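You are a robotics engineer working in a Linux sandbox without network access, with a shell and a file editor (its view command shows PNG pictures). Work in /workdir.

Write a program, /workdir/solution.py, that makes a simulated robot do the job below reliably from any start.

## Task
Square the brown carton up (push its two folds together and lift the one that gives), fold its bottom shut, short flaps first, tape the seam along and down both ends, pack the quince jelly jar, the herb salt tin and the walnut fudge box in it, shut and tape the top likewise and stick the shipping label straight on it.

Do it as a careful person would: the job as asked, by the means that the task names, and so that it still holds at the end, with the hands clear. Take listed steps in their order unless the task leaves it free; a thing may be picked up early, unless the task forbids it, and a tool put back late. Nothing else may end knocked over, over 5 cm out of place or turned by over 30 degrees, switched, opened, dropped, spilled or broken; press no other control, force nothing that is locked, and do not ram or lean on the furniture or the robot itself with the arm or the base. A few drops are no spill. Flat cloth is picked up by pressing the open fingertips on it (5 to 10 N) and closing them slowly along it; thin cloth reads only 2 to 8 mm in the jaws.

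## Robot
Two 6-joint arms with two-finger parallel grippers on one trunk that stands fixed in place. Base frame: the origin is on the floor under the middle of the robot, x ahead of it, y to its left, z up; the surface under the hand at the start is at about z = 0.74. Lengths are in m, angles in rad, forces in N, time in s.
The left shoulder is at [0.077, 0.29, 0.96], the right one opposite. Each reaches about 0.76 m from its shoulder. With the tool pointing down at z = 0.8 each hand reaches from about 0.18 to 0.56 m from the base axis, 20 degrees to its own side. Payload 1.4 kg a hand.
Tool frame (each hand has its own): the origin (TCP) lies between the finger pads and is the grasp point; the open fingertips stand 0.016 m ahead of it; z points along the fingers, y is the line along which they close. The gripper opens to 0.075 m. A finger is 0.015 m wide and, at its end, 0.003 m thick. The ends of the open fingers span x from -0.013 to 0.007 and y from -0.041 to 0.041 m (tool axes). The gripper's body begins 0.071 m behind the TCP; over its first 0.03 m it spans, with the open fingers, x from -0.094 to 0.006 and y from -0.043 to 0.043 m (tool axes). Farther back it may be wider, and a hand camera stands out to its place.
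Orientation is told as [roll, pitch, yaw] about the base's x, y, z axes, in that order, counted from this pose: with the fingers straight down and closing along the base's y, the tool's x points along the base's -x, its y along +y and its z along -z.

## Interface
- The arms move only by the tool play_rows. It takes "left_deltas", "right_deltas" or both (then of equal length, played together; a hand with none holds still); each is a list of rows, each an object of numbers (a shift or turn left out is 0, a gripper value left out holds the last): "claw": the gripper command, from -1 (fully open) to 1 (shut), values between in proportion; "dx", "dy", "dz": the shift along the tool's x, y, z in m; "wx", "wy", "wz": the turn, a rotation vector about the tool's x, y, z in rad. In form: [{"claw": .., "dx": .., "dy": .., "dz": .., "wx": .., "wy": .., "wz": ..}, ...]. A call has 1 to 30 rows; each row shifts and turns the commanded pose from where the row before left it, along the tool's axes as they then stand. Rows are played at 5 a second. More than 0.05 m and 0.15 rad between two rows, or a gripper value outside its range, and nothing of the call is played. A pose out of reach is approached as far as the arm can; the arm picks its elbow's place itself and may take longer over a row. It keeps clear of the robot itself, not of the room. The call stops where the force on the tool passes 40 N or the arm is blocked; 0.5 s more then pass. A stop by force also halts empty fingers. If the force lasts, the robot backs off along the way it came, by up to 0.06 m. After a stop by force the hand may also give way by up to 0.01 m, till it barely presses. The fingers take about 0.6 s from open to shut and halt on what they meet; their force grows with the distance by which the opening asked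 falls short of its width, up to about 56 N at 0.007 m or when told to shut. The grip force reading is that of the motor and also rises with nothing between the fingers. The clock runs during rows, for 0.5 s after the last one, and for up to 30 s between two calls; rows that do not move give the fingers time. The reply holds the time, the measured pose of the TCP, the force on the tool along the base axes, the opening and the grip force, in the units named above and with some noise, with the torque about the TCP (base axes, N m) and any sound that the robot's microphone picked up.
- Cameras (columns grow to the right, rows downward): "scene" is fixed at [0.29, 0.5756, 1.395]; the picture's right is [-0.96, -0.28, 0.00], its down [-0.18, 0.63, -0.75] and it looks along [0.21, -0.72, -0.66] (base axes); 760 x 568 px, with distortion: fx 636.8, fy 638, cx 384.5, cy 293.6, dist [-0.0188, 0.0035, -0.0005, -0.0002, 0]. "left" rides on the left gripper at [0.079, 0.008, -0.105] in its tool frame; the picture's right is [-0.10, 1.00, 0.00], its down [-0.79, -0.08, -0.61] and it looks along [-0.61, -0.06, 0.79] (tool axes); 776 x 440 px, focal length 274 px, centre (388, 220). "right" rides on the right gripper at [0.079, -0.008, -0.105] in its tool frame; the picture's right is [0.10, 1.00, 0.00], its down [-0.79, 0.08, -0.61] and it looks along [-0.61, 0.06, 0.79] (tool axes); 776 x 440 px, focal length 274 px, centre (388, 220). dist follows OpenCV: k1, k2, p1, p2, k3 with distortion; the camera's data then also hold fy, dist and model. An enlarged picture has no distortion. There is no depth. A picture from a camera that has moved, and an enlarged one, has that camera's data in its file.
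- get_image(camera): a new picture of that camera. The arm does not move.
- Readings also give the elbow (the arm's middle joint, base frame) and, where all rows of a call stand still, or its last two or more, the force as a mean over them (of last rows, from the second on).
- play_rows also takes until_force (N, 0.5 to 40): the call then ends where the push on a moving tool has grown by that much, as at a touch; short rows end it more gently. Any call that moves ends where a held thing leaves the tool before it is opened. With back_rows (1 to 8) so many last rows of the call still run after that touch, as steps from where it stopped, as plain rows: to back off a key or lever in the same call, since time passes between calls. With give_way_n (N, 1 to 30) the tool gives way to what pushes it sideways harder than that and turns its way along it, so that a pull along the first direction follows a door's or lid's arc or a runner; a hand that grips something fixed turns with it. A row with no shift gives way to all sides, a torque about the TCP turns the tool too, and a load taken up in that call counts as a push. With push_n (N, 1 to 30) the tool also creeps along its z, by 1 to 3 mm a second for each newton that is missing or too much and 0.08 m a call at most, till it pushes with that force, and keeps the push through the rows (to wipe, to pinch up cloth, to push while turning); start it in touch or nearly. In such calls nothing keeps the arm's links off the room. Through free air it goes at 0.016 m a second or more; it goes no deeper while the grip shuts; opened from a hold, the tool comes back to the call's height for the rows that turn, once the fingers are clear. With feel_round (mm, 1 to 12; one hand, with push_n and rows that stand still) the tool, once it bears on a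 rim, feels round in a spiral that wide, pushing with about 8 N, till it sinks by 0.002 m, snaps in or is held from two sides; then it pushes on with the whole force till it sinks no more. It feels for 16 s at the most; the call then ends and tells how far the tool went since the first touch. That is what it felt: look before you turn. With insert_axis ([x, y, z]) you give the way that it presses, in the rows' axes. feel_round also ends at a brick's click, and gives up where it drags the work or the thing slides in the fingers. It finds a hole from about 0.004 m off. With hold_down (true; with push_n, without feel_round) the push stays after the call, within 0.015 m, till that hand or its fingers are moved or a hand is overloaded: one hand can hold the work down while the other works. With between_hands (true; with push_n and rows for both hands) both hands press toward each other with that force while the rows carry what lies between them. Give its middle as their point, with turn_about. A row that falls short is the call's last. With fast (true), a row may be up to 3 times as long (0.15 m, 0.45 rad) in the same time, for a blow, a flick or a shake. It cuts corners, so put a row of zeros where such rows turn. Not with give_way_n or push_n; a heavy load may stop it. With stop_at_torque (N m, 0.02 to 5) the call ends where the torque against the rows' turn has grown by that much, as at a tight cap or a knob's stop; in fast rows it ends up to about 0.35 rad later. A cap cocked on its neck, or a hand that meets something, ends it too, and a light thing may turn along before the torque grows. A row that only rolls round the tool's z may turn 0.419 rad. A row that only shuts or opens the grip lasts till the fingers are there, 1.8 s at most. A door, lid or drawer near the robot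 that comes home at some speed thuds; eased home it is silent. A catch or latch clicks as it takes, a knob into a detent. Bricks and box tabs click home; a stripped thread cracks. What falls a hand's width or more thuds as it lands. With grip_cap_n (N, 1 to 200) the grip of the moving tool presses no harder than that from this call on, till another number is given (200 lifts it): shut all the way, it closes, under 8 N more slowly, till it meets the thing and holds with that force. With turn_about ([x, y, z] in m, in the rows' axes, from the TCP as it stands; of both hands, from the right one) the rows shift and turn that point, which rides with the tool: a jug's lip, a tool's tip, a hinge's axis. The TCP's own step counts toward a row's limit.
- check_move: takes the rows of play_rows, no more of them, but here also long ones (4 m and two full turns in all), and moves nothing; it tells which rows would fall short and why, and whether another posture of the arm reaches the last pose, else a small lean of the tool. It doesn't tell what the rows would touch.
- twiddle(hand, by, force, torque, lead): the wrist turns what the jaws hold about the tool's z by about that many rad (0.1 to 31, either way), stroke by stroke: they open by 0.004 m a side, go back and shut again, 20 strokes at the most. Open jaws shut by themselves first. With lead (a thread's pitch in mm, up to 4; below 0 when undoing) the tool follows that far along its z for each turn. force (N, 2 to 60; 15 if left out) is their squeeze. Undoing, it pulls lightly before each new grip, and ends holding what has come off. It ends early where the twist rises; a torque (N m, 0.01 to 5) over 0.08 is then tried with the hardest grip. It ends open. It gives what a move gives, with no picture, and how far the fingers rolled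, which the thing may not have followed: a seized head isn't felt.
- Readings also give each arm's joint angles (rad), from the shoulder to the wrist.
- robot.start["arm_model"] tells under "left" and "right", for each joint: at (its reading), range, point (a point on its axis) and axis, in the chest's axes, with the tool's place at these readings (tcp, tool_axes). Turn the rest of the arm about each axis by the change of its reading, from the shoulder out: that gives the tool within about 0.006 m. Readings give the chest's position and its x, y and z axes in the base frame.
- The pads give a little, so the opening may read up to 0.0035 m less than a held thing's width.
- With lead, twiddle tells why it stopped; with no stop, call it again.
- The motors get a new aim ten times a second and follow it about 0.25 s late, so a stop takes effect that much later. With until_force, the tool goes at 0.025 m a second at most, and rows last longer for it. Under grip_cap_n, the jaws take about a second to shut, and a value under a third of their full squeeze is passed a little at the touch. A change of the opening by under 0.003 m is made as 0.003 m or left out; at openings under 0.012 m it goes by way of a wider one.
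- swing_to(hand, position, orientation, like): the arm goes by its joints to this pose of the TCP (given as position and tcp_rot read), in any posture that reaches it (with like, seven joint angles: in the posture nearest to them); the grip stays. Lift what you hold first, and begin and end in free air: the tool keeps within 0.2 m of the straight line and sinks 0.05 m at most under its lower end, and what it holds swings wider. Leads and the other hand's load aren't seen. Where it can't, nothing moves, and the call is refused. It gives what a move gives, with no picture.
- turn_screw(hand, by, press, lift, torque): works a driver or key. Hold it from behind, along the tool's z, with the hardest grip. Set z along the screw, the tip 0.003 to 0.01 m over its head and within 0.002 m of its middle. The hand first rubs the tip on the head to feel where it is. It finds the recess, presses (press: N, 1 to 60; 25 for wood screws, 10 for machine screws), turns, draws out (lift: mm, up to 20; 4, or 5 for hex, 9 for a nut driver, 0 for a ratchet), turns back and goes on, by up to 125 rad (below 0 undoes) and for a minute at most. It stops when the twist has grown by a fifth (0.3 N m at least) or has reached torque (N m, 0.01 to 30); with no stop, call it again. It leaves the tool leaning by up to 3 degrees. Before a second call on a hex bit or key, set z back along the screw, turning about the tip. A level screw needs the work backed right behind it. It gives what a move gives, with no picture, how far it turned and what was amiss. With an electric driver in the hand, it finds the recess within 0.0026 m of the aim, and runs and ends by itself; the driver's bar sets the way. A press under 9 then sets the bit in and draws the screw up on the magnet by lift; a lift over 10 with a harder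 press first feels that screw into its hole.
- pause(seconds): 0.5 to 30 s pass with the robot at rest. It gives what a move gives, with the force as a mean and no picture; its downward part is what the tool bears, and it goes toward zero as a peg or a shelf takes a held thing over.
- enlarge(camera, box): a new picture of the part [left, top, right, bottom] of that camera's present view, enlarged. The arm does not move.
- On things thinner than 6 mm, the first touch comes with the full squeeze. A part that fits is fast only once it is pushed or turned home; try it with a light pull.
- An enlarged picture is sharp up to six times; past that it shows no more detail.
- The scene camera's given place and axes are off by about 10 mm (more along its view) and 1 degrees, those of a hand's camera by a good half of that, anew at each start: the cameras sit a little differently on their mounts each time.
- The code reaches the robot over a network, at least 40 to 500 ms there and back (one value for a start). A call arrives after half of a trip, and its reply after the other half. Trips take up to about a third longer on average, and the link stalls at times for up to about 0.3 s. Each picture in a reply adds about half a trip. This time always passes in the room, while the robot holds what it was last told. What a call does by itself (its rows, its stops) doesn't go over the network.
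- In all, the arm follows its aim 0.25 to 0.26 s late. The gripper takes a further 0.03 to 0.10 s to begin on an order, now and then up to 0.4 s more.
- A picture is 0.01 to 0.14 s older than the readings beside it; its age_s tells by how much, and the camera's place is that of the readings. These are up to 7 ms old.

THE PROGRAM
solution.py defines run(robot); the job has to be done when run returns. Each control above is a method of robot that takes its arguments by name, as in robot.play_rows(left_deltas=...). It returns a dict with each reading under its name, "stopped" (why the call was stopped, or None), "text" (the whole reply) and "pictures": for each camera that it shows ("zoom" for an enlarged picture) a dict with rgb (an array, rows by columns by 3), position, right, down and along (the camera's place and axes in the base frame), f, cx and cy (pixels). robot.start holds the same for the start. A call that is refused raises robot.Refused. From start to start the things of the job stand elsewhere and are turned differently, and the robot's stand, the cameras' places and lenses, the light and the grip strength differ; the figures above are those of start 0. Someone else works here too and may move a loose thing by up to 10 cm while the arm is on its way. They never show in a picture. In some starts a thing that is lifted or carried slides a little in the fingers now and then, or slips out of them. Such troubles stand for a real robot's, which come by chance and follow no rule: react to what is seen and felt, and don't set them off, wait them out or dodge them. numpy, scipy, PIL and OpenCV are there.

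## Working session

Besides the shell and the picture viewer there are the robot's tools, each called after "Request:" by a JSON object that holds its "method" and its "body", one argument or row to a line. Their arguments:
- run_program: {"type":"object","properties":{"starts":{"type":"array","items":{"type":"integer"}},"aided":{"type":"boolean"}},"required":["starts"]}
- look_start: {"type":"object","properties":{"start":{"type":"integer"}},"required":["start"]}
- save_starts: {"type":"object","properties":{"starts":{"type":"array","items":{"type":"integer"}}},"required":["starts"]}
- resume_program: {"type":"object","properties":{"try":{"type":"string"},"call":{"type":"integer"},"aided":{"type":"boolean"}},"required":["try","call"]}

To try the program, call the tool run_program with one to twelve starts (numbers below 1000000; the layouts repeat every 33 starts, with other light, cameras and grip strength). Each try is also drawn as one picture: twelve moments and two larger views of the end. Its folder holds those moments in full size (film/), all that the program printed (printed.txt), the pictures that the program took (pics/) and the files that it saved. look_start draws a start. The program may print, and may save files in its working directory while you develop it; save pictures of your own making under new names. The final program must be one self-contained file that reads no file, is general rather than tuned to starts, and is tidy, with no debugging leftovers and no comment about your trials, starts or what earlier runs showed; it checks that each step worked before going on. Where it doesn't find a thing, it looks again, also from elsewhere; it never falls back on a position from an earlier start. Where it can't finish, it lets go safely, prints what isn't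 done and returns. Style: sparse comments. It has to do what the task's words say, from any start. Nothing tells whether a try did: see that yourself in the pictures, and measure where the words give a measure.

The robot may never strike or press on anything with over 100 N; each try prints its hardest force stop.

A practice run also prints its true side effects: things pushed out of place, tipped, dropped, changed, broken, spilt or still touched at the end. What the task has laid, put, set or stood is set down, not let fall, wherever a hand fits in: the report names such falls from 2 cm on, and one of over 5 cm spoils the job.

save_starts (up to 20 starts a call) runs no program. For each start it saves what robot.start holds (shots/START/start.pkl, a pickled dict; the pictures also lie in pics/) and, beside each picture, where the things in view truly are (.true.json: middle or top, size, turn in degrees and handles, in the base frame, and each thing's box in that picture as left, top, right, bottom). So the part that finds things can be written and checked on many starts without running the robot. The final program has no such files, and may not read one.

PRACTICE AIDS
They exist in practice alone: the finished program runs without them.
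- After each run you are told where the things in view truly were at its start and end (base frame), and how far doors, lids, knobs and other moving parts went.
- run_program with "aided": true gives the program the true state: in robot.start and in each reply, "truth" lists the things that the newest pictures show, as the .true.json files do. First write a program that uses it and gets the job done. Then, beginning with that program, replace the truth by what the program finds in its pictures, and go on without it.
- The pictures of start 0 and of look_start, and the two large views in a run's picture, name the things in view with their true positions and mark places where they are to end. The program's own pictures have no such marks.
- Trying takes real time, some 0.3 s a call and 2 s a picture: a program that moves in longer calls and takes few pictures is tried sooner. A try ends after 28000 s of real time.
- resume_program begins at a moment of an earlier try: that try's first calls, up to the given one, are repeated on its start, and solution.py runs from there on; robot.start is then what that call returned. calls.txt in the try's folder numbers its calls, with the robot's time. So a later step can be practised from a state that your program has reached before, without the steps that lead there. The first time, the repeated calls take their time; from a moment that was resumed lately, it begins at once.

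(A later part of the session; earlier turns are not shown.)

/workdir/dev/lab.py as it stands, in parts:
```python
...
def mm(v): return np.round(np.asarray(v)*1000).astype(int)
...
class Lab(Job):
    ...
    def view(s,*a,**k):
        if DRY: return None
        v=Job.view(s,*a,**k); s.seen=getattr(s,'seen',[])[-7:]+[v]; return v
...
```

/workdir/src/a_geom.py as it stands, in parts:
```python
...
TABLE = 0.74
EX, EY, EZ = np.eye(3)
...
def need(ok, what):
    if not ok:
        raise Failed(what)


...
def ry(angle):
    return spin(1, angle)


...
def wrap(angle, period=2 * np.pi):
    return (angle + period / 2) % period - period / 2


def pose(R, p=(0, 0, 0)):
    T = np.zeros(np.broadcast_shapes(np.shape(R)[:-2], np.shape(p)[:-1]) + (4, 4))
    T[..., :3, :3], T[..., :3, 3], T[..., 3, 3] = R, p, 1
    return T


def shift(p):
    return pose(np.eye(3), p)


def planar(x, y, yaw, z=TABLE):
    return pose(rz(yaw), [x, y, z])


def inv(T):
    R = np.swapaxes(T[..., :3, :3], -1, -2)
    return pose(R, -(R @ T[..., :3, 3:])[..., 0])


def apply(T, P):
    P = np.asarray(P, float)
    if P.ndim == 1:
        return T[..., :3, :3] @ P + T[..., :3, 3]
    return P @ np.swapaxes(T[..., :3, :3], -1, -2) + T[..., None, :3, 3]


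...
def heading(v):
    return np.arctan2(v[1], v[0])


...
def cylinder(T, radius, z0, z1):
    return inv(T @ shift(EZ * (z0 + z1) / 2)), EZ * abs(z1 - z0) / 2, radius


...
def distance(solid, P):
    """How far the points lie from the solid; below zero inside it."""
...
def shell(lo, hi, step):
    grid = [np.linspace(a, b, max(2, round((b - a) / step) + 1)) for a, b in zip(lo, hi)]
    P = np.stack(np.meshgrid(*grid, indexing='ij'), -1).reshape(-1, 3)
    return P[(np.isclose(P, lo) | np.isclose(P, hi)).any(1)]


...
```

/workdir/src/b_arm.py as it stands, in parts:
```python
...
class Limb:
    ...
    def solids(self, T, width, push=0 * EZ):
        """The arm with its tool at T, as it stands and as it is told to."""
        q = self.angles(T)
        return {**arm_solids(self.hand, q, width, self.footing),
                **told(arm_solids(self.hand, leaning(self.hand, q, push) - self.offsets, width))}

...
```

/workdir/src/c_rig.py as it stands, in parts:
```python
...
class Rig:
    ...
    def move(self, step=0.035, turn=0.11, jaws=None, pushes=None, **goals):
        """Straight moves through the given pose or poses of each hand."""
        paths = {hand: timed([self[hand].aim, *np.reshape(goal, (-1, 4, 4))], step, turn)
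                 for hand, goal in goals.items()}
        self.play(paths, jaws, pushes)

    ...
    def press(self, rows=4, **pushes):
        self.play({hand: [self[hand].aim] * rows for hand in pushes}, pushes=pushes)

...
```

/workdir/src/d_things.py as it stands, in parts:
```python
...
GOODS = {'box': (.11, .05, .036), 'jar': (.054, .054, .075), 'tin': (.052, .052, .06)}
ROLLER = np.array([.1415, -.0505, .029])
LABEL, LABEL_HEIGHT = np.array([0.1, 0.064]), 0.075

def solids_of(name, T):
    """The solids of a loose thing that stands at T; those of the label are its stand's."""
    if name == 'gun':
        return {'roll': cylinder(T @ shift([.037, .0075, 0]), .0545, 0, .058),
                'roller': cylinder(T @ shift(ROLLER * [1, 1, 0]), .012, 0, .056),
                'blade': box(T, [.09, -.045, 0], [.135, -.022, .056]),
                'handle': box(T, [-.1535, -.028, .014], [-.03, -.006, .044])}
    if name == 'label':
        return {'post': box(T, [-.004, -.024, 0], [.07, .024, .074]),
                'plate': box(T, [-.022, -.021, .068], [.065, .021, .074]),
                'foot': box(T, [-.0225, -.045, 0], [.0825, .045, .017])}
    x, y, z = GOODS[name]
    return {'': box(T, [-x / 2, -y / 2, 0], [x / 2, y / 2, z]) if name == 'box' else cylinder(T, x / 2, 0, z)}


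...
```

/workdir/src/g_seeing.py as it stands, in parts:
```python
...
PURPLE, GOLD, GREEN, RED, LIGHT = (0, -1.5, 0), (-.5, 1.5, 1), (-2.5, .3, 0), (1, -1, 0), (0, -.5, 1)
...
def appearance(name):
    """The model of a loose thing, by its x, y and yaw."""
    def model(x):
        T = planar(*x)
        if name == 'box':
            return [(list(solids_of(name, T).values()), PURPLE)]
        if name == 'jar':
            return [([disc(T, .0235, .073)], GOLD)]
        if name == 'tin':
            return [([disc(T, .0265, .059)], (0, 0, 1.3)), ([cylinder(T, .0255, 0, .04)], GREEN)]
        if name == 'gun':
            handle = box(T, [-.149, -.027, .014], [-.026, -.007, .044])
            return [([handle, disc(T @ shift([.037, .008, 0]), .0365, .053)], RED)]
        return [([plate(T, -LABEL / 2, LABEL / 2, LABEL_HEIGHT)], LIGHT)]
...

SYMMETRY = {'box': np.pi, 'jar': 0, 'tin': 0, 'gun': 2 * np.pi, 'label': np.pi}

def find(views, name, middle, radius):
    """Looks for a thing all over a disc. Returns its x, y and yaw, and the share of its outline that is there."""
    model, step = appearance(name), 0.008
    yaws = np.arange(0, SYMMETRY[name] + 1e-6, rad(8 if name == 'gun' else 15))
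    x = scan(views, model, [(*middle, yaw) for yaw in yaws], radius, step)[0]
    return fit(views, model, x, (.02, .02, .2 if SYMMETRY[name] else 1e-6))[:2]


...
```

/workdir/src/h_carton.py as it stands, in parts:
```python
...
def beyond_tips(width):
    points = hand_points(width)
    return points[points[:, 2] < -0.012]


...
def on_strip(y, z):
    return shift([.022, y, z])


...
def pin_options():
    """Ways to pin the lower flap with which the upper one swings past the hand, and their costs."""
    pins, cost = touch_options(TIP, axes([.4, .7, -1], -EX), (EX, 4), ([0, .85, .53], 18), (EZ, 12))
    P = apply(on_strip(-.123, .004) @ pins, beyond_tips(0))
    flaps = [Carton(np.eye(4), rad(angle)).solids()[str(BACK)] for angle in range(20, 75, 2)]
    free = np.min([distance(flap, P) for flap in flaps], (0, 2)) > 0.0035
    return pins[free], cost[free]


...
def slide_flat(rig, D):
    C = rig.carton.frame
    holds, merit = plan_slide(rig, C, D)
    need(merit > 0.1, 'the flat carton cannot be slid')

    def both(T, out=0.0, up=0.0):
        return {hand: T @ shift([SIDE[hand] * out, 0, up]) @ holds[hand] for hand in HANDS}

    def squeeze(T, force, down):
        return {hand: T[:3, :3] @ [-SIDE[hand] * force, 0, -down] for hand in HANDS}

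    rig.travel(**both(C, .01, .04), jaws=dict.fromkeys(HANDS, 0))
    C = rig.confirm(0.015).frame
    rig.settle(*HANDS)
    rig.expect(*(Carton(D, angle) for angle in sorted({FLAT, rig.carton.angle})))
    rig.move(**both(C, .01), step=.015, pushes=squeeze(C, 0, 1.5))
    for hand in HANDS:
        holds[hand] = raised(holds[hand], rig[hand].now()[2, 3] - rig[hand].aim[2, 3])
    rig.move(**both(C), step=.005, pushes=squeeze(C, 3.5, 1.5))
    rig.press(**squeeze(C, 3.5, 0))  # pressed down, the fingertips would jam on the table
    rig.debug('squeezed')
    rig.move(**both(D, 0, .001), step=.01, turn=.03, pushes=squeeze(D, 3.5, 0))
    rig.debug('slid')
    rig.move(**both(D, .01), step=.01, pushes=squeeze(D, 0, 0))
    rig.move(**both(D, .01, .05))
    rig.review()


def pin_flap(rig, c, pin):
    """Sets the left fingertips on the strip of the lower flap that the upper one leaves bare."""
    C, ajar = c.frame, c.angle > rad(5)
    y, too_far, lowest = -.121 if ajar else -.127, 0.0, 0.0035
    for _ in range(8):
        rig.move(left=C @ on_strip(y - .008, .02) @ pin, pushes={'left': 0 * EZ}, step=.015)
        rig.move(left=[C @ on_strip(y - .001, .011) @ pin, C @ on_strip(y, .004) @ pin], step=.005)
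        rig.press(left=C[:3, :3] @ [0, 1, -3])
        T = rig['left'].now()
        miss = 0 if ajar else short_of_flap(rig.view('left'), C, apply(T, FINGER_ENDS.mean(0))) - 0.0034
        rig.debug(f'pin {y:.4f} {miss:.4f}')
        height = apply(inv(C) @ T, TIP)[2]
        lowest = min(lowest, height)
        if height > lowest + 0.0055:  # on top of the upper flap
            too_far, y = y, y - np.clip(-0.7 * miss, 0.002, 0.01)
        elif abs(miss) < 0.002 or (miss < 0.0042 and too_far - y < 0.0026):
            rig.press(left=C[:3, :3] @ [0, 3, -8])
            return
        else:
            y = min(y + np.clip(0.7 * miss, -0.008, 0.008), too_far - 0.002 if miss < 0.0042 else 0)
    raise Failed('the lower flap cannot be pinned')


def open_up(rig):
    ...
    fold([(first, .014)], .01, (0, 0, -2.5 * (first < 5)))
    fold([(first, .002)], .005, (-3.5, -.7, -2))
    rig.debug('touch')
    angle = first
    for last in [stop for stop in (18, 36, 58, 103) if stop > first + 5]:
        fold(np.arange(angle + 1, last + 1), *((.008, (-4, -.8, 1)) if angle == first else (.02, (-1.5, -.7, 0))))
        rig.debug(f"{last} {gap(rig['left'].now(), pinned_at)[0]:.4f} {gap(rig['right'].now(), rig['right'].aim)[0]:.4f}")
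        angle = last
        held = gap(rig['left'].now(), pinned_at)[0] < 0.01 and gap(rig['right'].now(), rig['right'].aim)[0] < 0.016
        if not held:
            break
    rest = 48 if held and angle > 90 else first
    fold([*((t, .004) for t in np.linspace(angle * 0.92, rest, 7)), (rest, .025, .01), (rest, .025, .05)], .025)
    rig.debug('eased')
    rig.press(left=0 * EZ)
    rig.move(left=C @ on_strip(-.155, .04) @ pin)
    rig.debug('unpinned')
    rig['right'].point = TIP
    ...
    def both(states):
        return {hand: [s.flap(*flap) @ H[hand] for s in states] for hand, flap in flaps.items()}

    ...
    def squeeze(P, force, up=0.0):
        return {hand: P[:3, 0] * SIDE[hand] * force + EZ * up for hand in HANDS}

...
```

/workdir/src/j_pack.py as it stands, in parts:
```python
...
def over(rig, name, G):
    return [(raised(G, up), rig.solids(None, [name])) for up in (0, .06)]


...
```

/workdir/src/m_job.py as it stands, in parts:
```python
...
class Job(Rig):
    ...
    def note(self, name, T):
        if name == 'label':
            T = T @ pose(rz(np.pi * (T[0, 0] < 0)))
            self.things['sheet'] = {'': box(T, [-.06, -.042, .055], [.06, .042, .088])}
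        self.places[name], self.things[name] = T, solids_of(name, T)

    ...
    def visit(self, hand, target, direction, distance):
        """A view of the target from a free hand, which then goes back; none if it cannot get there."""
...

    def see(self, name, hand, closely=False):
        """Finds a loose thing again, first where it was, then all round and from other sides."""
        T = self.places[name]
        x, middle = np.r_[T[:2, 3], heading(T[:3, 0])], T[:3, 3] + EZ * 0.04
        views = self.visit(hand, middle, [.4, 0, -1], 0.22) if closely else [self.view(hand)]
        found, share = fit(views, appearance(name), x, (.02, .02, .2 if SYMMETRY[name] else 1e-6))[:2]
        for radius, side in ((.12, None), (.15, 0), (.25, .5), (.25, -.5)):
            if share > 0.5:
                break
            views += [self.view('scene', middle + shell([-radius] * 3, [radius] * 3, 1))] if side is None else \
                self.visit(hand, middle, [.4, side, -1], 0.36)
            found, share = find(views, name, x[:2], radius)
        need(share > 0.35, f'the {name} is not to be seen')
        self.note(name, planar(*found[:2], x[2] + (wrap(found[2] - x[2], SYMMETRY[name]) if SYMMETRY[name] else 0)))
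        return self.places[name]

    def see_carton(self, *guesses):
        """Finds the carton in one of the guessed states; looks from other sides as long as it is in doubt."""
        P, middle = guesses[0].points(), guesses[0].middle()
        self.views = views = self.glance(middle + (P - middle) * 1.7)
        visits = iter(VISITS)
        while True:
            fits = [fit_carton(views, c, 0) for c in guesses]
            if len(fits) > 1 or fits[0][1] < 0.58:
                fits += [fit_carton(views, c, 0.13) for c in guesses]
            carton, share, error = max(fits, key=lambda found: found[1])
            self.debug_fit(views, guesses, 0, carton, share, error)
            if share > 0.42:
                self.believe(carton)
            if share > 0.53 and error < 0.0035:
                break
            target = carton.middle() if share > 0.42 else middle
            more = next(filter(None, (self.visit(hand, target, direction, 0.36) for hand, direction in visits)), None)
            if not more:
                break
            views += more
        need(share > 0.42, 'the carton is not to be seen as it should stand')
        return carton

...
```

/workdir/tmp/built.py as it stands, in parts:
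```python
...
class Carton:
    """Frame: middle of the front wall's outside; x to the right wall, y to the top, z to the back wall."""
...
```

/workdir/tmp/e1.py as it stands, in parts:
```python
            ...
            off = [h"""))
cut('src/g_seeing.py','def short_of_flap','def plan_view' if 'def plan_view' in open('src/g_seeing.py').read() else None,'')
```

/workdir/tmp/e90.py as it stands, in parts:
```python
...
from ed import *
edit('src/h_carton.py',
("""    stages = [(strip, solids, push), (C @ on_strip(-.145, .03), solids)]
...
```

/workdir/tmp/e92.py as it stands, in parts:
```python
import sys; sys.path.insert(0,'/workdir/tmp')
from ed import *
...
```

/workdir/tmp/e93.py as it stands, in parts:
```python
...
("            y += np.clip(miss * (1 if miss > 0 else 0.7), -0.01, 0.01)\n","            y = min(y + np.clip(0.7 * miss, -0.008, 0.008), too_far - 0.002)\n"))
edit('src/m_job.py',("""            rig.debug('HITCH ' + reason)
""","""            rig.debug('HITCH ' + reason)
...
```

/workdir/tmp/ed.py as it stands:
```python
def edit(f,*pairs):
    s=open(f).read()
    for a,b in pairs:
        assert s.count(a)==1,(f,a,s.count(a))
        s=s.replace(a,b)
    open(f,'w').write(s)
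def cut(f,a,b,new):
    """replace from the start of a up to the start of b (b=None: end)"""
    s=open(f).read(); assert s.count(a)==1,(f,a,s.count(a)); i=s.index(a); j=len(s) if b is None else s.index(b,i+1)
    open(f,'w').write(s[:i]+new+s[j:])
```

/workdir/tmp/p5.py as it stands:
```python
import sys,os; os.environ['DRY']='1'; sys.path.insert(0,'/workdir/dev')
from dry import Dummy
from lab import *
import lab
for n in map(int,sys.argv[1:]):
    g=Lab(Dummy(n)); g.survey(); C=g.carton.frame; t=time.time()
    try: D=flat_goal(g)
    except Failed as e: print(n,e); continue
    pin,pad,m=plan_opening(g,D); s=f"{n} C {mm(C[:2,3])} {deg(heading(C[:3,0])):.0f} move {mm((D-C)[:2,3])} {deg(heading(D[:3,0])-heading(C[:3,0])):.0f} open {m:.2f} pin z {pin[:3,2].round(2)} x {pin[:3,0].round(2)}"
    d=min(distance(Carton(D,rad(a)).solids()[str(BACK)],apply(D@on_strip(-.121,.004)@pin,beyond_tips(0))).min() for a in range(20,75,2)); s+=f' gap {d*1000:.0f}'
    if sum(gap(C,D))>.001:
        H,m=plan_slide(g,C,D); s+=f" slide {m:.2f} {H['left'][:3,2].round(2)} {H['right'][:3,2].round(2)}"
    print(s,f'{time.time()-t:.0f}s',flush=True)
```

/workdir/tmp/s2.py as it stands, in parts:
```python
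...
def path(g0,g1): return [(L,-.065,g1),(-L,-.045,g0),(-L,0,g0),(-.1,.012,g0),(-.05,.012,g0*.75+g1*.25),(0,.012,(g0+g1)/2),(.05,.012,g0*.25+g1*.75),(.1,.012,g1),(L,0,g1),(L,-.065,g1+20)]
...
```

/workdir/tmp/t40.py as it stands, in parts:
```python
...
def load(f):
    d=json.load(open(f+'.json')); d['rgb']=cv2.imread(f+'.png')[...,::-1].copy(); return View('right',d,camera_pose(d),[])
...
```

```bash
cd /workdir; cat > tmp/e91.py <<'EOF'
import sys; sys.path.insert(0,'/workdir/tmp')
from ed import *
edit('src/h_carton.py',
("""    P = apply(on_strip(-.123, .004) @ pins, beyond_tips(0))
    flaps = [Carton(np.eye(4), rad(angle)).solids()[str(BACK)] for angle in range(20, 75, 2)]
""","""    P = apply(shift([.025, -.124, .005]) @ pins, beyond_tips(0))
    flaps = [Carton(np.eye(4), rad(angle)).solids()[str(flap)] for angle in range(20, 104, 2) for flap in (BACK, SHORTS[1])]
"""),
("with which the upper one swings past the hand","with which the upper flaps swing past the hand"),
("""    rig.press(**squeeze(C, 3.5, 0))  # pressed down, the fingertips would jam on the table
""","""    rig.press(**squeeze(C, 3.5, .7))  # pressed down harder, the fingertips would jam on the table
"""),
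("rig.move(**both(D, 0, .001), step=.01, turn=.03, pushes=squeeze(D, 3.5, 0))","rig.move(**both(D), step=.01, turn=.03, pushes=squeeze(D, 3.5, .7))"),
("""        held = gap(rig['left'].now(), pinned_at)[0] < 0.01 and gap(rig['right'].now(), rig['right'].aim)[0] < 0.016
""","""        held = gap(rig['left'].now(), pinned_at)[0] < 0.011 and gap(rig['right'].now(), rig['right'].aim)[0] < 0.024
"""))
EOF
python tmp/e91.py; python - <<'EOF'
import sys,os; os.environ['DRY']='1'; sys.path.insert(0,'/workdir/dev')
from lab import *
p,c=pin_options(); print(len(p)); 
for T,k in sorted(zip(p,c),key=lambda a:a[0][0,2]): print(T[:3,2].round(2),T[:3,0].round(2),round(k,2), end=' | ')
EOF
(python tmp/p5.py $(seq 0 16) > tmp/p5a.txt & python tmp/p5.py $(seq 17 32) > tmp/p5b.txt; wait); cat tmp/p5a.txt tmp/p5b.txt | cut -c1-170
```

```text
58
[-0.06  0.62 -0.78] [-1.   -0.07  0.02] 0.18 | [ 0.    0.57 -0.82] [-1.    0.02  0.01] 0.15 | [ 0.    0.62 -0.78] [-1.    0.03  0.02] 0.16 | [ 0.04  0.63 -0.78] [-1.   -0.02 -0.07] 0.14 | [ 0.05  0.58 -0.82] [-1.   -0.03 -0.08] 0.12 | [ 0.06  0.57 -0.82] [-0.99  0.12  0.01] 0.16 | [ 0.07  0.62 -0.78] [-0.99  0.14  0.02] 0.18 | [ 0.08  0.64 -0.76] [-0.99 -0.06 -0.16] 0.15 | [ 0.11  0.57 -0.82] [-0.99  0.07 -0.08] 0.1 | [ 0.11  0.62 -0.78] [-0.99  0.09 -0.07] 0.12 | [ 0.12  0.56 -0.82] [-0.97  0.22  0.01] 0.19 | [ 0.13  0.61 -0.78] [-0.97  0.24  0.02] 0.2 | [ 0.15  0.63 -0.76] [-0.99  0.04 -0.16] 0.11 | [ 0.15  0.58 -0.8 ] [-0.99  0.02 -0.17] 0.08 | [ 0.17  0.55 -0.82] [-0.98  0.17 -0.08] 0.12 | [ 0.17  0.61 -0.78] [-0.98  0.19 -0.07] 0.14 | [ 0.18  0.65 -0.74] [-0.97 -0.01 -0.24] 0.14 | [ 0.19  0.6  -0.78] [-0.97 -0.02 -0.26] 0.12 | [ 0.21  0.56 -0.8 ] [-0.98  0.13 -0.17] 0.05 | [ 0.21  0.61 -0.76] [-0.98  0.14 -0.16] 0.09 | [ 0.22  0.53 -0.82] [-0.96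  0.28 -0.08] 0.16 | [ 0.24  0.59 -0.78] [-0.95  0.29 -0.07] 0.17 | [ 0.25  0.63 -0.74] [-0.97  0.1  -0.24] 0.09 | [ 0.25  0.57 -0.78] [-0.96  0.08 -0.26] 0.06 | [ 0.27  0.53 -0.8 ] [-0.96  0.23 -0.17] 0.08 | [ 0.27  0.59 -0.76] [-0.96  0.24 -0.16] 0.11 | [ 0.28  0.65 -0.71] [-0.94  0.05 -0.32] 0.15 | [ 0.29  0.6  -0.75] [-0.94  0.04 -0.34] 0.13 | [ 0.3   0.54 -0.78] [-0.94  0.02 -0.35] 0.15 | [ 0.31  0.54 -0.78] [-0.95  0.18 -0.26] 0.0 | [ 0.31  0.6  -0.74] [-0.95  0.2  -0.24] 0.07 | [ 0.32  0.5  -0.8 ] [-0.93  0.33 -0.17] 0.13 | [ 0.33  0.56 -0.76] [-0.93  0.34 -0.16] 0.15 | [ 0.35  0.62 -0.71] [-0.93  0.15 -0.32] 0.11 | [ 0.35  0.56 -0.75] [-0.93  0.13 -0.34] 0.08 | [ 0.36  0.51 -0.78] [-0.93  0.12 -0.35] 0.11 | [ 0.37  0.51 -0.78] [-0.93  0.28 -0.26] 0.06 | [ 0.37  0.56 -0.74] [-0.92  0.29 -0.24] 0.09 | [ 0.37  0.64 -0.67] [-0.91  0.11 -0.4 ] 0.17 | [ 0.39  0.59 -0.71] [-0.9   0.09 -0.42] 0.16 | [ 0.4   0.54 -0.74] [-0.9   0.08 -0.43] 0.17 | [ 0.41  0.58 -0.71] [-0.91  0.25 -0.32] 0.09 | [ 0.41  0.52 -0.75] [-0.91  0.23 -0.34] 0.05 | [ 0.43  0.52 -0.74] [-0.89  0.39 -0.24] 0.14 | [ 0.44  0.6  -0.67] [-0.89  0.2  -0.4 ] 0.14 | [ 0.45  0.55 -0.71] [-0.89  0.19 -0.42] 0.12 | [ 0.45  0.49 -0.74] [-0.89  0.17 -0.43] 0.14 | [ 0.47  0.63 -0.62] [-0.86  0.17 -0.48] 0.2 | [ 0.47  0.53 -0.71] [-0.88  0.34 -0.32] 0.11 | [ 0.48  0.58 -0.66] [-0.86  0.15 -0.49] 0.19 | [ 0.49  0.53 -0.69] [-0.85  0.13 -0.5 ] 0.2 | [ 0.5   0.55 -0.67] [-0.87  0.3  -0.4 ] 0.12 | [ 0.5   0.5  -0.71] [-0.86  0.28 -0.42] 0.1 | [ 0.52  0.48 -0.71] [-0.84  0.43 -0.32] 0.15 | [ 0.53  0.58 -0.62] [-0.84  0.26 -0.48] 0.18 | [ 0.54  0.53 -0.66] [-0.84  0.24 -0.49] 0.16 | [ 0.56  0.5  -0.67] [-0.83  0.39 -0.4 ] 0.14 | [ 0.59  0.52 -0.62] [-0.81  0.34 -0.48] 0.16 | 0 C [514 -99] -78 move [0 0] 0 open 0.94 pin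 z [ 0.31  0.54 -0.78] x [-0.95  0.18 -0.26] gap 6 0s
1 C [445 -71] -110 move [0 0] 0 open 1.00 pin z [ 0.41  0.52 -0.75] x [-0.91  0.23 -0.34] gap 8 0s
2 C [ 441 -183] -95 move [0 0] 0 open 0.55 pin z [ 0.36  0.51 -0.78] x [-0.93  0.12 -0.35] gap 2 0s
3 C [ 445 -167] -90 move [0 0] 0 open 0.75 pin z [ 0.36  0.51 -0.78] x [-0.93  0.12 -0.35] gap 2 0s
4 C [ 491 -227] -78 move [-13   1] -10 open 1.00 pin z [ 0.5   0.5  -0.71] x [-0.86  0.28 -0.42] gap 8 slide 0.99 [ 0.08  0.72 -0.69] [-0.19  0.45 -0.87] 1s
5 C [ 521 -193] -63 move [23  7] -20 open 1.00 pin z [ 0.5   0.5  -0.71] x [-0.86  0.28 -0.42] gap 8 slide 0.79 [ 0.33  0.41 -0.85] [-0.01  0.64 -0.77] 2s
6 C [522 -22] -118 move [0 0] 0 open 1.00 pin z [ 0.31  0.54 -0.78] x [-0.95  0.18 -0.26] gap 6 0s
7 C [ 436 -164] -112 move [0 0] 0 open 1.00 pin z [ 0.5   0.5  -0.71] x [-0.86  0.28 -0.42] gap 8 0s
8 C [474   5] -108 move [0 0] 0 open 1.00 pin z [ 0.31  0.54 -0.78] x [-0.95  0.18 -0.26] gap 6 0s
9 C [ 469 -104] -73 move [0 0] 0 open 1.00 pin z [ 0.31  0.54 -0.78] x [-0.95  0.18 -0.26] gap 6 0s
10 C [ 390 -141] -98 move [37 -3] -10 open 0.54 pin z [ 0.45  0.49 -0.74] x [-0.89  0.17 -0.43] gap 2 slide 1.00 [ 0.24  0.22 -0.95] [-0.24  0.   -0.97] 1s
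11 C [ 408 -154] -63 move [36 35] -10 open 1.00 pin z [ 0.36  0.51 -0.78] x [-0.93  0.12 -0.35] gap 2 slide 1.00 [ 0.24  0.11 -0.96] [-0.16  0.22 -0.96] 1s
12 C [ 474 -157] -88 move [0 0] 0 open 1.00 pin z [ 0.31  0.54 -0.78] x [-0.95  0.18 -0.26] gap 6 0s
13 C [ 440 -147] -117 move [0 0] 0 open 1.00 pin z [ 0.31  0.54 -0.78] x [-0.95  0.18 -0.26] gap 6 0s
14 C [438 -75] -79 move [0 0] 0 open 0.69 pin z [ 0.05  0.58 -0.82] x [-1.   -0.03 -0.08] gap 2 0s
15 C [ 488 -129] -116 move [0 0] 0 open 1.00 pin z [ 0.31  0.54 -0.78] x [-0.95  0.18 -0.26] gap 6 0s
16 C [ 504 -198] -99 move [0 0] 0 open 1.00 pin z [ 0.31  0.54 -0.78] x [-0.95  0.18 -0.26] gap 6 0s
17 C [ 475 -179] -75 move [ 0 30] 0 open 0.97 pin z [ 0.41  0.52 -0.75] x [-0.91  0.23 -0.34] gap 8 slide 1.00 [ 0.22  0.24 -0.95] [-0.2   0.35 -0.92] 1s
18 C [ 413 -213] -83 move [37  0] -10 open 1.00 pin z [ 0.36  0.51 -0.78] x [-0.93  0.12 -0.35] gap 2 slide 1.00 [ 0.24  0.32 -0.92] [-0.24  0.   -0.97] 1s
19 C [467 -61] -87 move [0 0] 0 open 1.00 pin z [ 0.31  0.54 -0.78] x [-0.95  0.18 -0.26] gap 6 0s
20 C [427 -97] -85 move [25  0] 0 open 1.00 pin z [ 0.36  0.51 -0.78] x [-0.93  0.12 -0.35] gap 2 slide 1.00 [ 0.24  0.   -0.97] [-0.24  0.   -0.97] 0s
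21 C [419 -21] -63 move [0 0] 0 open 0.84 pin z [ 0.17  0.55 -0.82] x [-0.98  0.17 -0.08] gap 5 0s
22 C [ 478 -128] -61 move [11  5] -10 open 1.00 pin z [ 0.41  0.52 -0.75] x [-0.91  0.23 -0.34] gap 8 slide 1.00 [ 0.24  0.   -0.97] [-0.16  0.53 -0.84] 2s
23 C [ 543 -111] -108 move [0 0] 0 open 1.00 pin z [ 0.31  0.54 -0.78] x [-0.95  0.18 -0.26] gap 6 0s
24 the flat carton lies out of reach
25 C [446 -51] -60 move [-25   0] 0 open 0.77 pin z [ 0.27  0.53 -0.8 ] x [-0.96  0.23 -0.17] gap 5 slide 1.00 [ 0.24  0.   -0.97] [-0.12  0.34 -0.93] 1s
26 C [454 -63] -114 move [0 0] 0 open 1.00 pin z [ 0.31  0.54 -0.78] x [-0.95  0.18 -0.26] gap 6 0s
27 C [496 -17] -90 move [0 0] 0 open 1.00 pin z [ 0.31  0.54 -0.78] x [-0.95  0.18 -0.26] gap 6 0s
28 C [ 502 -115] -70 move [12  3] -10 open 0.97 pin z [ 0.31  0.54 -0.78] x [-0.95  0.18 -0.26] gap 6 slide 0.99 [ 0.08  0.72 -0.69] [-0.19  0.45 -0.87] 1s
29 C [ 485 -181] -96 move [0 0] 0 open 1.00 pin z [ 0.31  0.54 -0.78] x [-0.95  0.18 -0.26] gap 6 0s
30 C [ 446 -157] -74 move [ 0 30] 0 open 1.00 pin z [ 0.36  0.51 -0.78] x [-0.93  0.12 -0.35] gap 2 slide 1.00 [ 0.24  0.   -0.97] [-0.24  0.22 -0.95] 1s
31 C [ 505 -193] -108 move [0 0] 0 open 1.00 pin z [ 0.31  0.54 -0.78] x [-0.95  0.18 -0.26] gap 6 0s
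32 C [ 522 -169] -85 move [0 0] 0 open 1.00 pin z [ 0.41  0.52 -0.75] x [-0.91  0.23 -0.34] gap 8 0s
```

```bash
cd /workdir; sed -i 's/y, too_far, lowest = -.121 if ajar/y, too_far, lowest = -.1225 if ajar/' src/h_carton.py; for f in runs/08[2-9]_*/log.txt runs/08[2-9]_*/printed.txt; do [ -f $f ] || continue; case $f in *printed*) [ -f ${f%printed.txt}log.txt ] && continue;; esac; n=$(grep -c -E "held thing left|slipped" $f); [ $n -gt 0 ] && echo "== $f" && grep -A3 -E "held thing left|slipped" $f | grep -E "held thing left|let_be|Starting|Stopped" | cut -c1-150 | head -5; done 2>/dev/null | head -90; cat src/e_camera.py
```

```text
== runs/083_start38/log.txt
  TEXT 192 stopped in row 16 (left hand): the held thing left the tool; the commanded pose is now the measured one
[192 333s] HITCH the arm was stopped (stopped in row 16 (left hand): the held thing left the tool; the commanded pose is now the measured one)
[193 333s] (HITCH the arm was stopped (stopped in row 16 (left hand): the held thing left the tool; the commanded pose is now the measured one)) [ 428
  TEXT 219 stopped in row 4 (left hand): the held thing left the tool; the commanded pose is now the measured one
[219 374s] HITCH the arm was stopped (stopped in row 4 (left hand): the held thing left the tool; the commanded pose is now the measured one)
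== runs/083_start47/log.txt
  TEXT 104 stopped in row 4 (right hand): the held thing left the tool; the commanded pose is now the measured one
== runs/085_start35/log.txt
  TEXT 533 stopped in row 7 (right hand): the held thing left the tool; the commanded pose is now the measured one
[533 799s] HITCH the arm was stopped (stopped in row 7 (right hand): the held thing left the tool; the commanded pose is now the measured one)
[534 799s] (HITCH the arm was stopped (stopped in row 7 (right hand): the held thing left the tool; the commanded pose is now the measured one)) [ 480
  TEXT 599 stopped in row 4 (right hand): the held thing left the tool; the commanded pose is now the measured one
[599 894s] HITCH the arm was stopped (stopped in row 4 (right hand): the held thing left the tool; the commanded pose is now the measured one)
== runs/085_start40/log.txt
  TEXT 528 stopped in row 7 (right hand): the held thing left the tool; the commanded pose is now the measured one
[528 772s] HITCH the arm was stopped (stopped in row 7 (right hand): the held thing left the tool; the commanded pose is now the measured one)
[529 772s] (HITCH the arm was stopped (stopped in row 7 (right hand): the held thing left the tool; the commanded pose is now the measured one)) [ 483
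== runs/085_start50/log.txt
  TEXT 426 stopped in row 7 (right hand): the held thing left the tool; the commanded pose is now the measured one
[426 696s] HITCH the arm was stopped (stopped in row 7 (right hand): the held thing left the tool; the commanded pose is now the measured one)
[427 696s] (HITCH the arm was stopped (stopped in row 7 (right hand): the held thing left the tool; the commanded pose is now the measured one)) [ 486
== runs/085_start51/log.txt
  TEXT 338 stopped in row 4 (right hand): the held thing left the tool; the commanded pose is now the measured one
== runs/086_start45/log.txt
  TEXT 51 stopped in row 1 (right hand): the held thing left the tool; the commanded pose is now the measured one
[51 115s] HITCH the arm was stopped (stopped in row 1 (right hand): the held thing left the tool; the commanded pose is now the measured one)
[52 115s] (HITCH the arm was stopped (stopped in row 1 (right hand): the held thing left the tool; the commanded pose is now the measured one)) [ 474 
[63 139s] let_be gun at [ 429 -529] moved [-19  -4] err [-1.   0.8] 3.5 tilt 0 1
== runs/087_start41/log.txt
  TEXT 130 stopped in row 4 (right hand): the held thing left the tool; the commanded pose is now the measured one
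== runs/087_start53/log.txt
  TEXT 517 stopped in row 1 (left hand): the held thing left the tool; the commanded pose is now the measured one
[517 768s] HITCH the arm was stopped (stopped in row 1 (left hand): the held thing left the tool; the commanded pose is now the measured one)
[518 768s] (HITCH the arm was stopped (stopped in row 1 (left hand): the held thing left the tool; the commanded pose is now the measured one)) [ 481 
[530 789s] let_be tin at [458 204] moved [14 -4] err [ 2.2 -0.4] 0.0 tilt 0 2
== runs/087_start61/log.txt
  TEXT 370 stopped in row 4 (right hand): the held thing left the tool; the commanded pose is now the measured one
[370 630s] HITCH the arm was stopped (stopped in row 4 (right hand): the held thing left the tool; the commanded pose is now the measured one)
[371 630s] (HITCH the arm was stopped (stopped in row 4 (right hand): the held thing left the tool; the commanded pose is now the measured one)) [ 480
[382 653s] let_be box at [307 -17] moved [ 1 -4] err [ 1.4 -1.6] 0.1 tilt 0 1
== runs/087_start62/log.txt
  TEXT 96 stopped in row 5 (right hand): the held thing left the tool; the commanded pose is now the measured one
  TEXT 332 stopped in row 1 (right hand): the held thing left the tool; the commanded pose is now the measured one
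[332 504s] HITCH the arm was stopped (stopped in row 1 (right hand): the held thing left the tool; the commanded pose is now the measured one)
[333 504s] (HITCH the arm was stopped (stopped in row 1 (right hand): the held thing left the tool; the commanded pose is now the measured one)) [ 483
[343 523s] let_be box at [310 -11] moved [0 0] err [ 0.8 -0.8] -0.0 tilt 0 1
== runs/087_start64/log.txt
  TEXT 119 stopped in row 3 (right hand): the held thing left the tool; the commanded pose is now the measured one
== runs/089_start101/log.txt
  TEXT 141 stopped in row 4 (right hand): the held thing left the tool; the commanded pose is now the measured one
  TEXT 468 stopped in row 2 (right hand): the held thing left the tool; the commanded pose is now the measured one
[468 752s] HITCH the arm was stopped (stopped in row 2 (right hand): the held thing left the tool; the commanded pose is now the measured one)
[469 752s] (HITCH the arm was stopped (stopped in row 2 (right hand): the held thing left the tool; the commanded pose is now the measured one)) [ 464
Starting afresh, since the arm was stopped (stopped in row 2 (right hand): the held thing left the tool; the commanded pose is now the measured one).
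== runs/089_start112/log.txt
  TEXT 235 stopped in row 4 (right hand): the held thing left the tool; the commanded pose is now the measured one
[235 421s] HITCH the arm was stopped (stopped in row 4 (right hand): the held thing left the tool; the commanded pose is now the measured one)
[236 421s] (HITCH the arm was stopped (stopped in row 4 (right hand): the held thing left the tool; the commanded pose is now the measured one)) [ 430
Starting afresh, since the arm was stopped (stopped in row 4 (right hand): the held thing left the tool; the commanded pose is now the measured one).
[247 448s] let_be gun at [ 361 -663] moved [-12   6] err [ 0.4 -1.1] 1.9 tilt 0 1
== runs/089_start114/log.txt
  TEXT 323 stopped in row 4 (right hand): the held thing left the tool; the commanded pose is now the measured one
== runs/089_start118/log.txt
  TEXT 93 stopped in row 4 (right hand): the held thing left the tool; the commanded pose is now the measured one
== runs/089_start119/log.txt
  TEXT 181 stopped in row 4 (right hand): the held thing left the tool; the commanded pose is now the measured one
== runs/082_start1/printed.txt
  TEXT 61 stopped in row 4 (left hand): the held thing left the tool; the commanded pose is now the measured one
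[61 143s] HITCH the arm was stopped (stopped in row 4 (left hand): the held thing left the tool; the commanded pose is now the measured one)
[62 143s] (HITCH the arm was stopped (stopped in row 4 (left hand): the held thing left the tool; the commanded pose is now the measured one)) [ 434 -
== runs/082_start11/printed.txt
  TEXT 116 stopped in row 4 (right hand): the held thing left the tool; the commanded pose is now the measured one
== runs/088_start106/printed.txt
Starting afresh, since the arm was stopped (stopped in row 4 (left hand): the held thing left the tool; the commanded pose is now the measured one).
== runs/088_start109/printed.txt
Starting afresh, since the arm was stopped (stopped in row 10 (right hand): the held thing left the tool; the commanded pose is now the measured one).
Starting afresh, since the right hand finds no way to take the gun.
Starting afresh, since the right hand finds no way to take the gun.
Starting afresh, since the right hand finds no way to take the gun.
# ---------------------------------------------------------------- pictures

def camera_pose(data):
    u, _, v = np.linalg.svd(np.c_[data['right'], data['down'], data['along']])
    return pose(u @ v, data['position'])


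def polygon(solid):
    _, half, radius = solid
    if not radius:
        return half[:2] * [[1, 1], [-1, 1], [-1, -1], [1, -1]]
    return rings([0, 0], radius + half[0], [0], 24)[:, :2]


def pierces(solids, eye, rays):
    """Which of the rays from the eye meet a solid."""
    hit = np.zeros(len(rays), bool)
    for solid in solids:
        frame, half, _ = solid
        corners = polygon(solid)
        outward = unit(np.cross(np.c_[np.roll(corners, -1, 0) - corners, np.zeros(len(corners))], EZ))
        normals = np.vstack([outward, EZ, -EZ])
        room = np.r_[(outward[:, :2] * corners).sum(1), half[2], half[2]] - normals @ apply(frame, eye)
        slope = normals @ frame[:3, :3] @ rays.T
        t = room[:, None] / np.where(slope == 0, 1e-12, slope)
        hit |= np.where(slope < 0, t, 0).max(0) < np.where(slope >= 0, t, np.inf).min(0)
    return hit


def outline(solids, eye, spacing):
    """Points on the solids' joint outline as the eye sees it, the way out at each, and the solid it belongs to."""
    points, directions, owners = [], [], []
    for k, solid in enumerate(solids):
        flat = polygon(solid)
        low, high = (apply(inv(solid[0]), np.c_[flat, np.full(len(flat), s * solid[1][2])]) for s in (-1, 1))
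        starts = np.vstack([low, high, low])
        spans = np.vstack([np.roll(low, -1, 0), np.roll(high, -1, 0), high]) - starts
        counts = np.round(np.linalg.norm(spans, axis=1) / spacing + 0.25 * bool(solid[2])).astype(int)
        edge = np.repeat(np.arange(len(counts)), counts)
        part = (np.arange(len(edge)) - (np.cumsum(counts) - counts)[edge] + 0.5) / counts[edge]
        points.append(starts[edge] + spans[edge] * part[:, None])
        directions.append(spans[edge])
        owners.append(np.full(len(edge), k))
    P = np.vstack(points)
    side = unit(np.cross(np.vstack(directions), P - eye))
    one, other = (pierces(solids, eye, P + s * 1e-4 * side - eye) for s in (1, -1))
    keep = one != other
    return P[keep], np.where(one[:, None], -side, side)[keep], np.concatenate(owners)[keep]


class View:
    """A picture as logarithms (red over green, green over blue, lightness), without what the robot hides."""

    def __init__(self, camera, data, T, blockers):
        self.camera, self.T, self.rgb = camera, T, data['rgb']
        self.f, self.centre = data['f'], np.array([data['cx'], data['cy']]) - 0.5
        height, width = self.rgb.shape[:2]
        rows, columns = grid(np.arange(1.5, height, 4), np.arange(1.5, width, 4))
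        hidden = pierces(blockers, self.eye, self.rays(np.c_[columns, rows]) @ T[:3, :3].T)
        hidden = cv2.dilate(hidden.reshape(len(set(rows)), -1).astype(np.uint8), np.ones((3, 3)))
        self.free = cv2.resize(hidden, (width, height), interpolation=cv2.INTER_NEAREST) == 0
        red, green, blue = np.log(cv2.GaussianBlur(self.rgb.astype(np.float32), (0, 0), 0.6) + 4).transpose(2, 0, 1)
        self.colour = np.dstack([red - green, green - blue, (red + green + blue) / 3])
        self.colour[~self.free] = np.nan

    @property
    def eye(self):
        return self.T[:3, 3]

    def rays(self, pixels):
        return np.c_[(pixels - self.centre) / self.f, np.ones(len(pixels))]

    def pixels(self, P):
        Y = (P - self.eye) @ self.T[:3, :3]
        return np.where(Y[..., 2:] > 0.02, Y[..., :2] / np.maximum(Y[..., 2:], 0.02) * self.f + self.centre, -99)

    def pixel_size(self, P):
        return np.linalg.norm(P - self.eye, axis=-1) / self.f

    def tinted(self, tint, blur=0.0):
        F = self.colour @ np.float32(tint)
        if blur > 0.8:
            weight = cv2.GaussianBlur(self.free.astype(np.float32), (0, 0), blur)
            F = np.where(self.free, cv2.GaussianBlur(np.nan_to_num(F), (0, 0), blur) / (weight + 1e-6), np.nan)
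        return F

    def read(self, F, P, order=1):
        return map_coordinates(F, np.moveaxis(self.pixels(P)[..., ::-1], -1, 0), order=order, cval=np.nan)

    def edges(self, solids, tint, reach):
        """Outline points in view, their ways out, solids, and how far out the tint drops (nan where it doesn't)."""
        P, side, owner = outline(solids, self.eye, 0.006)
        if not len(P):
            return P, side, owner, np.zeros(0)
        half = np.maximum(reach / 5, 1.6 * self.pixel_size(P))[:, None, None]
        F = self.tinted(tint, 0.35 * np.median(half[:, 0, 0] / self.pixel_size(P)))
        across = np.linspace(-reach, reach, 25)
        line = P[:, None] + across[:, None] * side[:, None]
        along = unit(np.cross(side, P - self.eye))[:, None] * 0.0015
        drop = sum(self.read(F, line + k * along - half * side[:, None]) -
                   self.read(F, line + k * along + half * side[:, None]) for k in (-1, 0, 1)) / 3
        seen = np.isfinite(drop[:, 9:16]).all(1)
        drop = drop[seen]
        k = np.clip(np.nan_to_num(np.minimum(drop, 1 + drop / 9) * (1 - 0.4 * (across / reach) ** 2)).argmax(1), 3, 21)
        near = np.take_along_axis(drop, k[:, None] + np.arange(-3, 4), 1)
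        peak = np.nan_to_num(near).argmax(1)
        a, b, c = np.take_along_axis(near, np.clip(peak, 1, 5)[:, None] + np.arange(-1, 2), 1).T
        offset = across[k + peak - 3] + (a - c) / np.minimum(a - 2 * b + c, -1e-9) * reach / 24
        return P[seen], side[seen], owner[seen], np.where((b > 0.35) & (b >= a) & (b >= c), offset, np.nan)


def scan(views, model, guesses, radius, step):
    """The best of the guesses (x, y, ...), each shifted all over a disc, and how much of its outline is there.

    model(guess) lists the parts of a thing, each as its solids and the tint under which they stand out.
    """
    dx, dy = grid(*[np.arange(-round(radius / step), round(radius / step) + 1) * step] * 2)
    shifts = np.c_[dx, dy, 0 * dx][np.hypot(dx, dy) <= radius + 1e-6]
    middle = np.r_[guesses[0][:2], TABLE]
    maps = [[view.tinted(tint, 0.35 * step / view.pixel_size(middle)) for view in views]
            for _, tint in model(guesses[0])]
    best = (-1, guesses[0])
    for x in guesses:
        found, seen = 0, 25
        for (solids, _), pictures in zip(model(x), maps):
            for view, F in zip(views, pictures):
                P, side, _ = (part[::1 + len(part) // 40] for part in outline(solids, view.eye, 0.008))
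                inner, outer = (view.read(F, P + s * step * side + shifts[:, None], 0) for s in (-0.9, 0.9))
                drop = np.clip(inner - outer, -0.5, 1) - 0.6 * np.clip(np.abs(inner - outer) - 3, 0, 1)
                found, seen = found + np.nansum(drop, 1), seen + np.isfinite(drop).sum(1)
        k = np.argmax(found / seen)
        if (found / seen)[k] > best[0]:
            best = ((found / seen)[k], np.r_[x[:2] + shifts[k, :2], x[2:]])
    return best[1], best[0]


def fit(views, model, x, spread, reaches=(.012, .008, .004, .003)):
    """Fits a model's outline to the views. Returns its numbers, the share of outline found, and their errors."""
    x, first, prior = np.array(x, float), np.array(x, float), np.array(spread) ** -2.0
    for reach in reaches:
        slopes, offsets, weights = [], [], []
        for (solids, tint), *others in zip(model(x), *(model(x + d) for d in np.eye(len(x)) * 1e-5)):
            moves = [inv(np.array([s[0] for s in other])) @ np.array([s[0] for s in solids]) for other, _ in others]
            for view in views:
                P, side, owner, offset = view.edges(solids, tint, reach)
                slopes.append(np.array([((M[owner, :3, :3] @ P[..., None])[..., 0] + M[owner, :3, 3] - P) * side
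                                        for M in moves]).sum(-1).T / 1e-5)
                offsets.append(offset)
                weights.append(np.full(len(P), 0.0012 ** -2 * 8 / (30 + len(P))))
        J, offset, weight = np.vstack(slopes), np.concatenate(offsets), np.concatenate(weights)
        weight, offset = np.where(np.isfinite(offset), weight, 0), np.nan_to_num(offset, nan=1.0)
        step = np.zeros(len(x))
        for _ in range(6):
            w = weight / (1 + ((offset - J @ step) / (reach / 3 + 0.0005)) ** 2) ** 2
            H = J.T @ (J * w[:, None]) + np.diag(prior)
            step = np.linalg.solve(H, J.T @ (w * offset) + prior * (first - x))
        x = x + step
    share = (np.abs(offset - J @ step) < 0.0025).sum() / (len(offset) + 5)
    return x, share, np.sqrt(np.diag(np.linalg.inv(H)))


def view_pose(rig, hand, target, direction, distance, spread=24):
    """A free pose from which the hand's camera sees the target, beside the fingers, along about that direction."""
    arm = rig[hand]
    sight = axes(direction, [.3, .5, .1])
    sights, cost = variants(sight, (sight[:, 0], spread), (sight[:, 1], spread), weight=0.6)
    sights, cost = sights[::3], cost[::3]
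    u, v, roll = grid((-.5, 0, .5), (-.45, -.25), rad(np.arange(0, 360, 20)))
    inside = rz(roll) @ np.array([axes([a, b, 1], EX).T for a, b in zip(u, v)])
    cameras = pose(sights[:, None] @ inside, (target - sights[:, :, 2] * distance)[:, None])
    options = cameras.reshape(-1, 4, 4) @ inv(arm.mount @ arm.lens)
    cost = (cost[:, None] + abs(u) * 0.2).ravel()
    cost += 0.05 * np.abs(arm.angles(options) - arm.angles(arm.aim)).max(1) + 9 * (options[:, 0, 3] < 0.23)
    points = np.vstack([hand_points(OPEN), arm.load])
    return options[arm.select('look', options, [(np.eye(4), rig.solids(hand))], points, cost, 0.03)]
```

```bash
cd /workdir; cat > tmp/e92.py <<'EOF'
import sys; sys.path.insert(0,'/workdir/tmp')
from ed import *
edit('src/d_things.py',
("""ROLLER = np.array""","""LYING = {f'lying {name}': pose(ry(np.pi / 2), [-GOODS[name][2] / 2, 0, GOODS[name][0] / 2]) for name in ('jar', 'tin')}
ROLLER = np.array"""),
("""def solids_of(name, T):""","""def lies(T):
    return T[2, 2] < 0.5


def solids_of(name, T):"""))
edit('src/g_seeing.py',
("""        T = planar(*x)
        if name == 'box':""","""        T = planar(*x) @ LYING.get(name, np.eye(4))
        if name == 'lying jar':
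            lid = cylinder(T, .0235, .06, .075)
            return [([lid, cylinder(T, .026, .002, .056)], (.3, 1, 1)), ([lid], GOLD)]
        if name == 'box':"""),
("        if name == 'tin':\n","        if name in ('tin', 'lying tin'):\n"),
("'gun': 2 * np.pi, 'label': np.pi}","'gun': 2 * np.pi, 'label': np.pi, **dict.fromkeys(LYING, 2 * np.pi)}"))
cut('src/m_job.py','    def see(self, name','    def see_carton','''    def see(self, name, hand, closely=False):
        """Finds a loose thing again, first where it was, then all round, from other sides and tipped over."""
        def search(look, radius):
            found, share = find(views, look, x[:2], radius)
            taken = any(distance(self.things[other][''], [*found[:2], TABLE + .02]) < 0.01
                        for other in GOODS if other != name and other in self.things and other in self.places)
            return found, share * (not taken), look

        look = 'lying ' * lies(self.places[name]) + name
        T = self.places[name] @ inv(LYING.get(look, np.eye(4)))
        x, middle = np.r_[T[:2, 3], heading(T[:3, 0])], T[:3, 3] + EZ * 0.04
        views = self.visit(hand, middle, [.4, 0, -1], 0.22) if closely else [self.view(hand)]
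        found, share = fit(views, appearance(look), x, (.02, .02, .2 if SYMMETRY[look] else 1e-6))[:2]
        for radius, side in ((.12, None), (.15, 0), (.25, .5), (.25, -.5)):
            if share > 0.5:
                break
            views += [self.view('scene', middle + shell([-radius] * 3, [radius] * 3, 1))] if side is None else \\
                self.visit(hand, middle, [.4, side, -1], 0.36)
            found, share, look = max((search(look, radius) for look in (name, 'lying ' + name) if look in SYMMETRY),
                                     key=lambda result: result[1])
        need(share > 0.35, f'the {name} is not to be seen')
        yaw = x[2] + (wrap(found[2] - x[2], SYMMETRY[look]) if SYMMETRY[look] else 0)
        self.note(name, planar(*found[:2], yaw) @ LYING.get(look, np.eye(4)))
        return self.places[name]

''')
EOF
python tmp/e92.py; cat tmp/ed.py; sed -n 1,200p src/a_geom.py | grep -n -A12 -E "^def (distance|cylinder|planar|wrap)"; cat > tmp/t56.py <<'EOF'
import sys,os,glob,re; sys.path.insert(0,'/workdir/dev')
from lab import *
import __main__, lab
__main__.__dict__.update({k:v for k,v in lab.__dict__.items() if not k.startswith('__')})
for f in sys.argv[1:]:
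    views,name,before,true=pickle.load(open(f,'rb')); print(f,name,[v.camera for v in views],None if true is None else (mm(true[:2,3]),deg(heading(true[:3,0])).round()))
    for look in (name,'lying '+name):
        if look in SYMMETRY:
            t=time.time(); x,s=find(views,look,before[:2,3],.12); print('   ',look,mm(x[:2]),deg(x[2]).round(),round(s,2),[round(fit([v],appearance(look),x,(.02,.02,.2))[1],2) for v in views],f'{time.time()-t:.1f}s')
EOF
python tmp/t56.py runs/090_start115/see_0{64,73,75,98}.pkl
```

```text
def edit(f,*pairs):
    s=open(f).read()
    for a,b in pairs:
        assert s.count(a)==1,(f,a,s.count(a))
        s=s.replace(a,b)
    open(f,'w').write(s)
def cut(f,a,b,new):
    """replace from the start of a up to the start of b (b=None: end)"""
    s=open(f).read(); assert s.count(a)==1,(f,a,s.count(a)); i=s.index(a); j=len(s) if b is None else s.index(b,i+1)
    open(f,'w').write(s[:i]+new+s[j:])
64:def wrap(angle, period=2 * np.pi):
65-    return (angle + period / 2) % period - period / 2
66-
67-
68-def pose(R, p=(0, 0, 0)):
69-    T = np.zeros(np.broadcast_shapes(np.shape(R)[:-2], np.shape(p)[:-1]) + (4, 4))
70-    T[..., :3, :3], T[..., :3, 3], T[..., 3, 3] = R, p, 1
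71-    return T
72-
73-
74-def shift(p):
75-    return pose(np.eye(3), p)
76-
--
78:def planar(x, y, yaw, z=TABLE):
79-    return pose(rz(yaw), [x, y, z])
80-
81-
82-def inv(T):
83-    R = np.swapaxes(T[..., :3, :3], -1, -2)
84-    return pose(R, -(R @ T[..., :3, 3:])[..., 0])
85-
86-
87-def apply(T, P):
88-    P = np.asarray(P, float)
89-    if P.ndim == 1:
90-        return T[..., :3, :3] @ P + T[..., :3, 3]
--
131:def cylinder(T, radius, z0, z1):
132-    return inv(T @ shift(EZ * (z0 + z1) / 2)), EZ * abs(z1 - z0) / 2, radius
133-
134-
135-def rod(a, b, radius):
136-    d = np.subtract(b, a)
137-    return cylinder(pose(axes(d, [.3, .5, .7]), a), radius, -radius / 2, np.linalg.norm(d) + radius / 2)
138-
139-
140-def grown(solids, by):
141-    return {name: (frame, half + by, radius) for name, (frame, half, radius) in solids.items()}
142-
143-
144:def distance(solid, P):
145-    """How far the points lie from the solid; below zero inside it."""
146-    def joined(a, b):
147-        return np.sqrt(np.maximum(a, 0) ** 2 + np.maximum(b, 0) ** 2) + np.minimum(np.maximum(a, b), 0)
148-
149-    frame, half, radius = solid
150-    d = np.abs(P @ frame[:3, :3].T + frame[:3, 3]) - half
151-    return joined(joined(d[..., 0], d[..., 1]) - radius, d[..., 2])
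152-
153-
154-def shell(lo, hi, step):
155-    grid = [np.linspace(a, b, max(2, round((b - a) / step) + 1)) for a, b in zip(lo, hi)]
156-    P = np.stack(np.meshgrid(*grid, indexing='ij'), -1).reshape(-1, 3)
runs/090_start115/see_064.pkl jar ['left'] (array([445,  19]), np.float64(-95.0))
    jar [446  19] 0.0 0.91 [np.float64(0.91)] 0.0s
    lying jar [505  -6] 139.0 0.45 [np.float64(0.45)] 0.2s
runs/090_start115/see_073.pkl jar ['left', 'scene'] (array([369, -45]), np.float64(-58.0))
    jar [405 128] -0.0 0.53 [np.float64(0.84), np.float64(0.49)] 0.1s
    lying jar [366 -42] 28.0 0.63 [np.float64(0.6), np.float64(0.66)] 0.5s
runs/090_start115/see_075.pkl jar ['left'] (array([369, -45]), np.float64(-58.0))
    jar [403 126] -0.0 0.79 [np.float64(0.79)] 0.0s
    lying jar [423 149] 229.0 0.35 [np.float64(0.46)] 0.2s
runs/090_start115/see_098.pkl jar ['left', 'scene', 'left', 'left', 'left'] (array([369, -45]), np.float64(-58.0))
    jar [418 146] -0.0 0.29 [np.float64(0.91), np.float64(0.53), np.float64(0.45), np.float64(0.43), np.float64(0.49)] 0.1s
    lying jar [310  86] 76.0 0.16 [np.float64(0.29), np.float64(0.28), np.float64(0.09), np.float64(0.17), np.float64(0.2)] 1.1s
```

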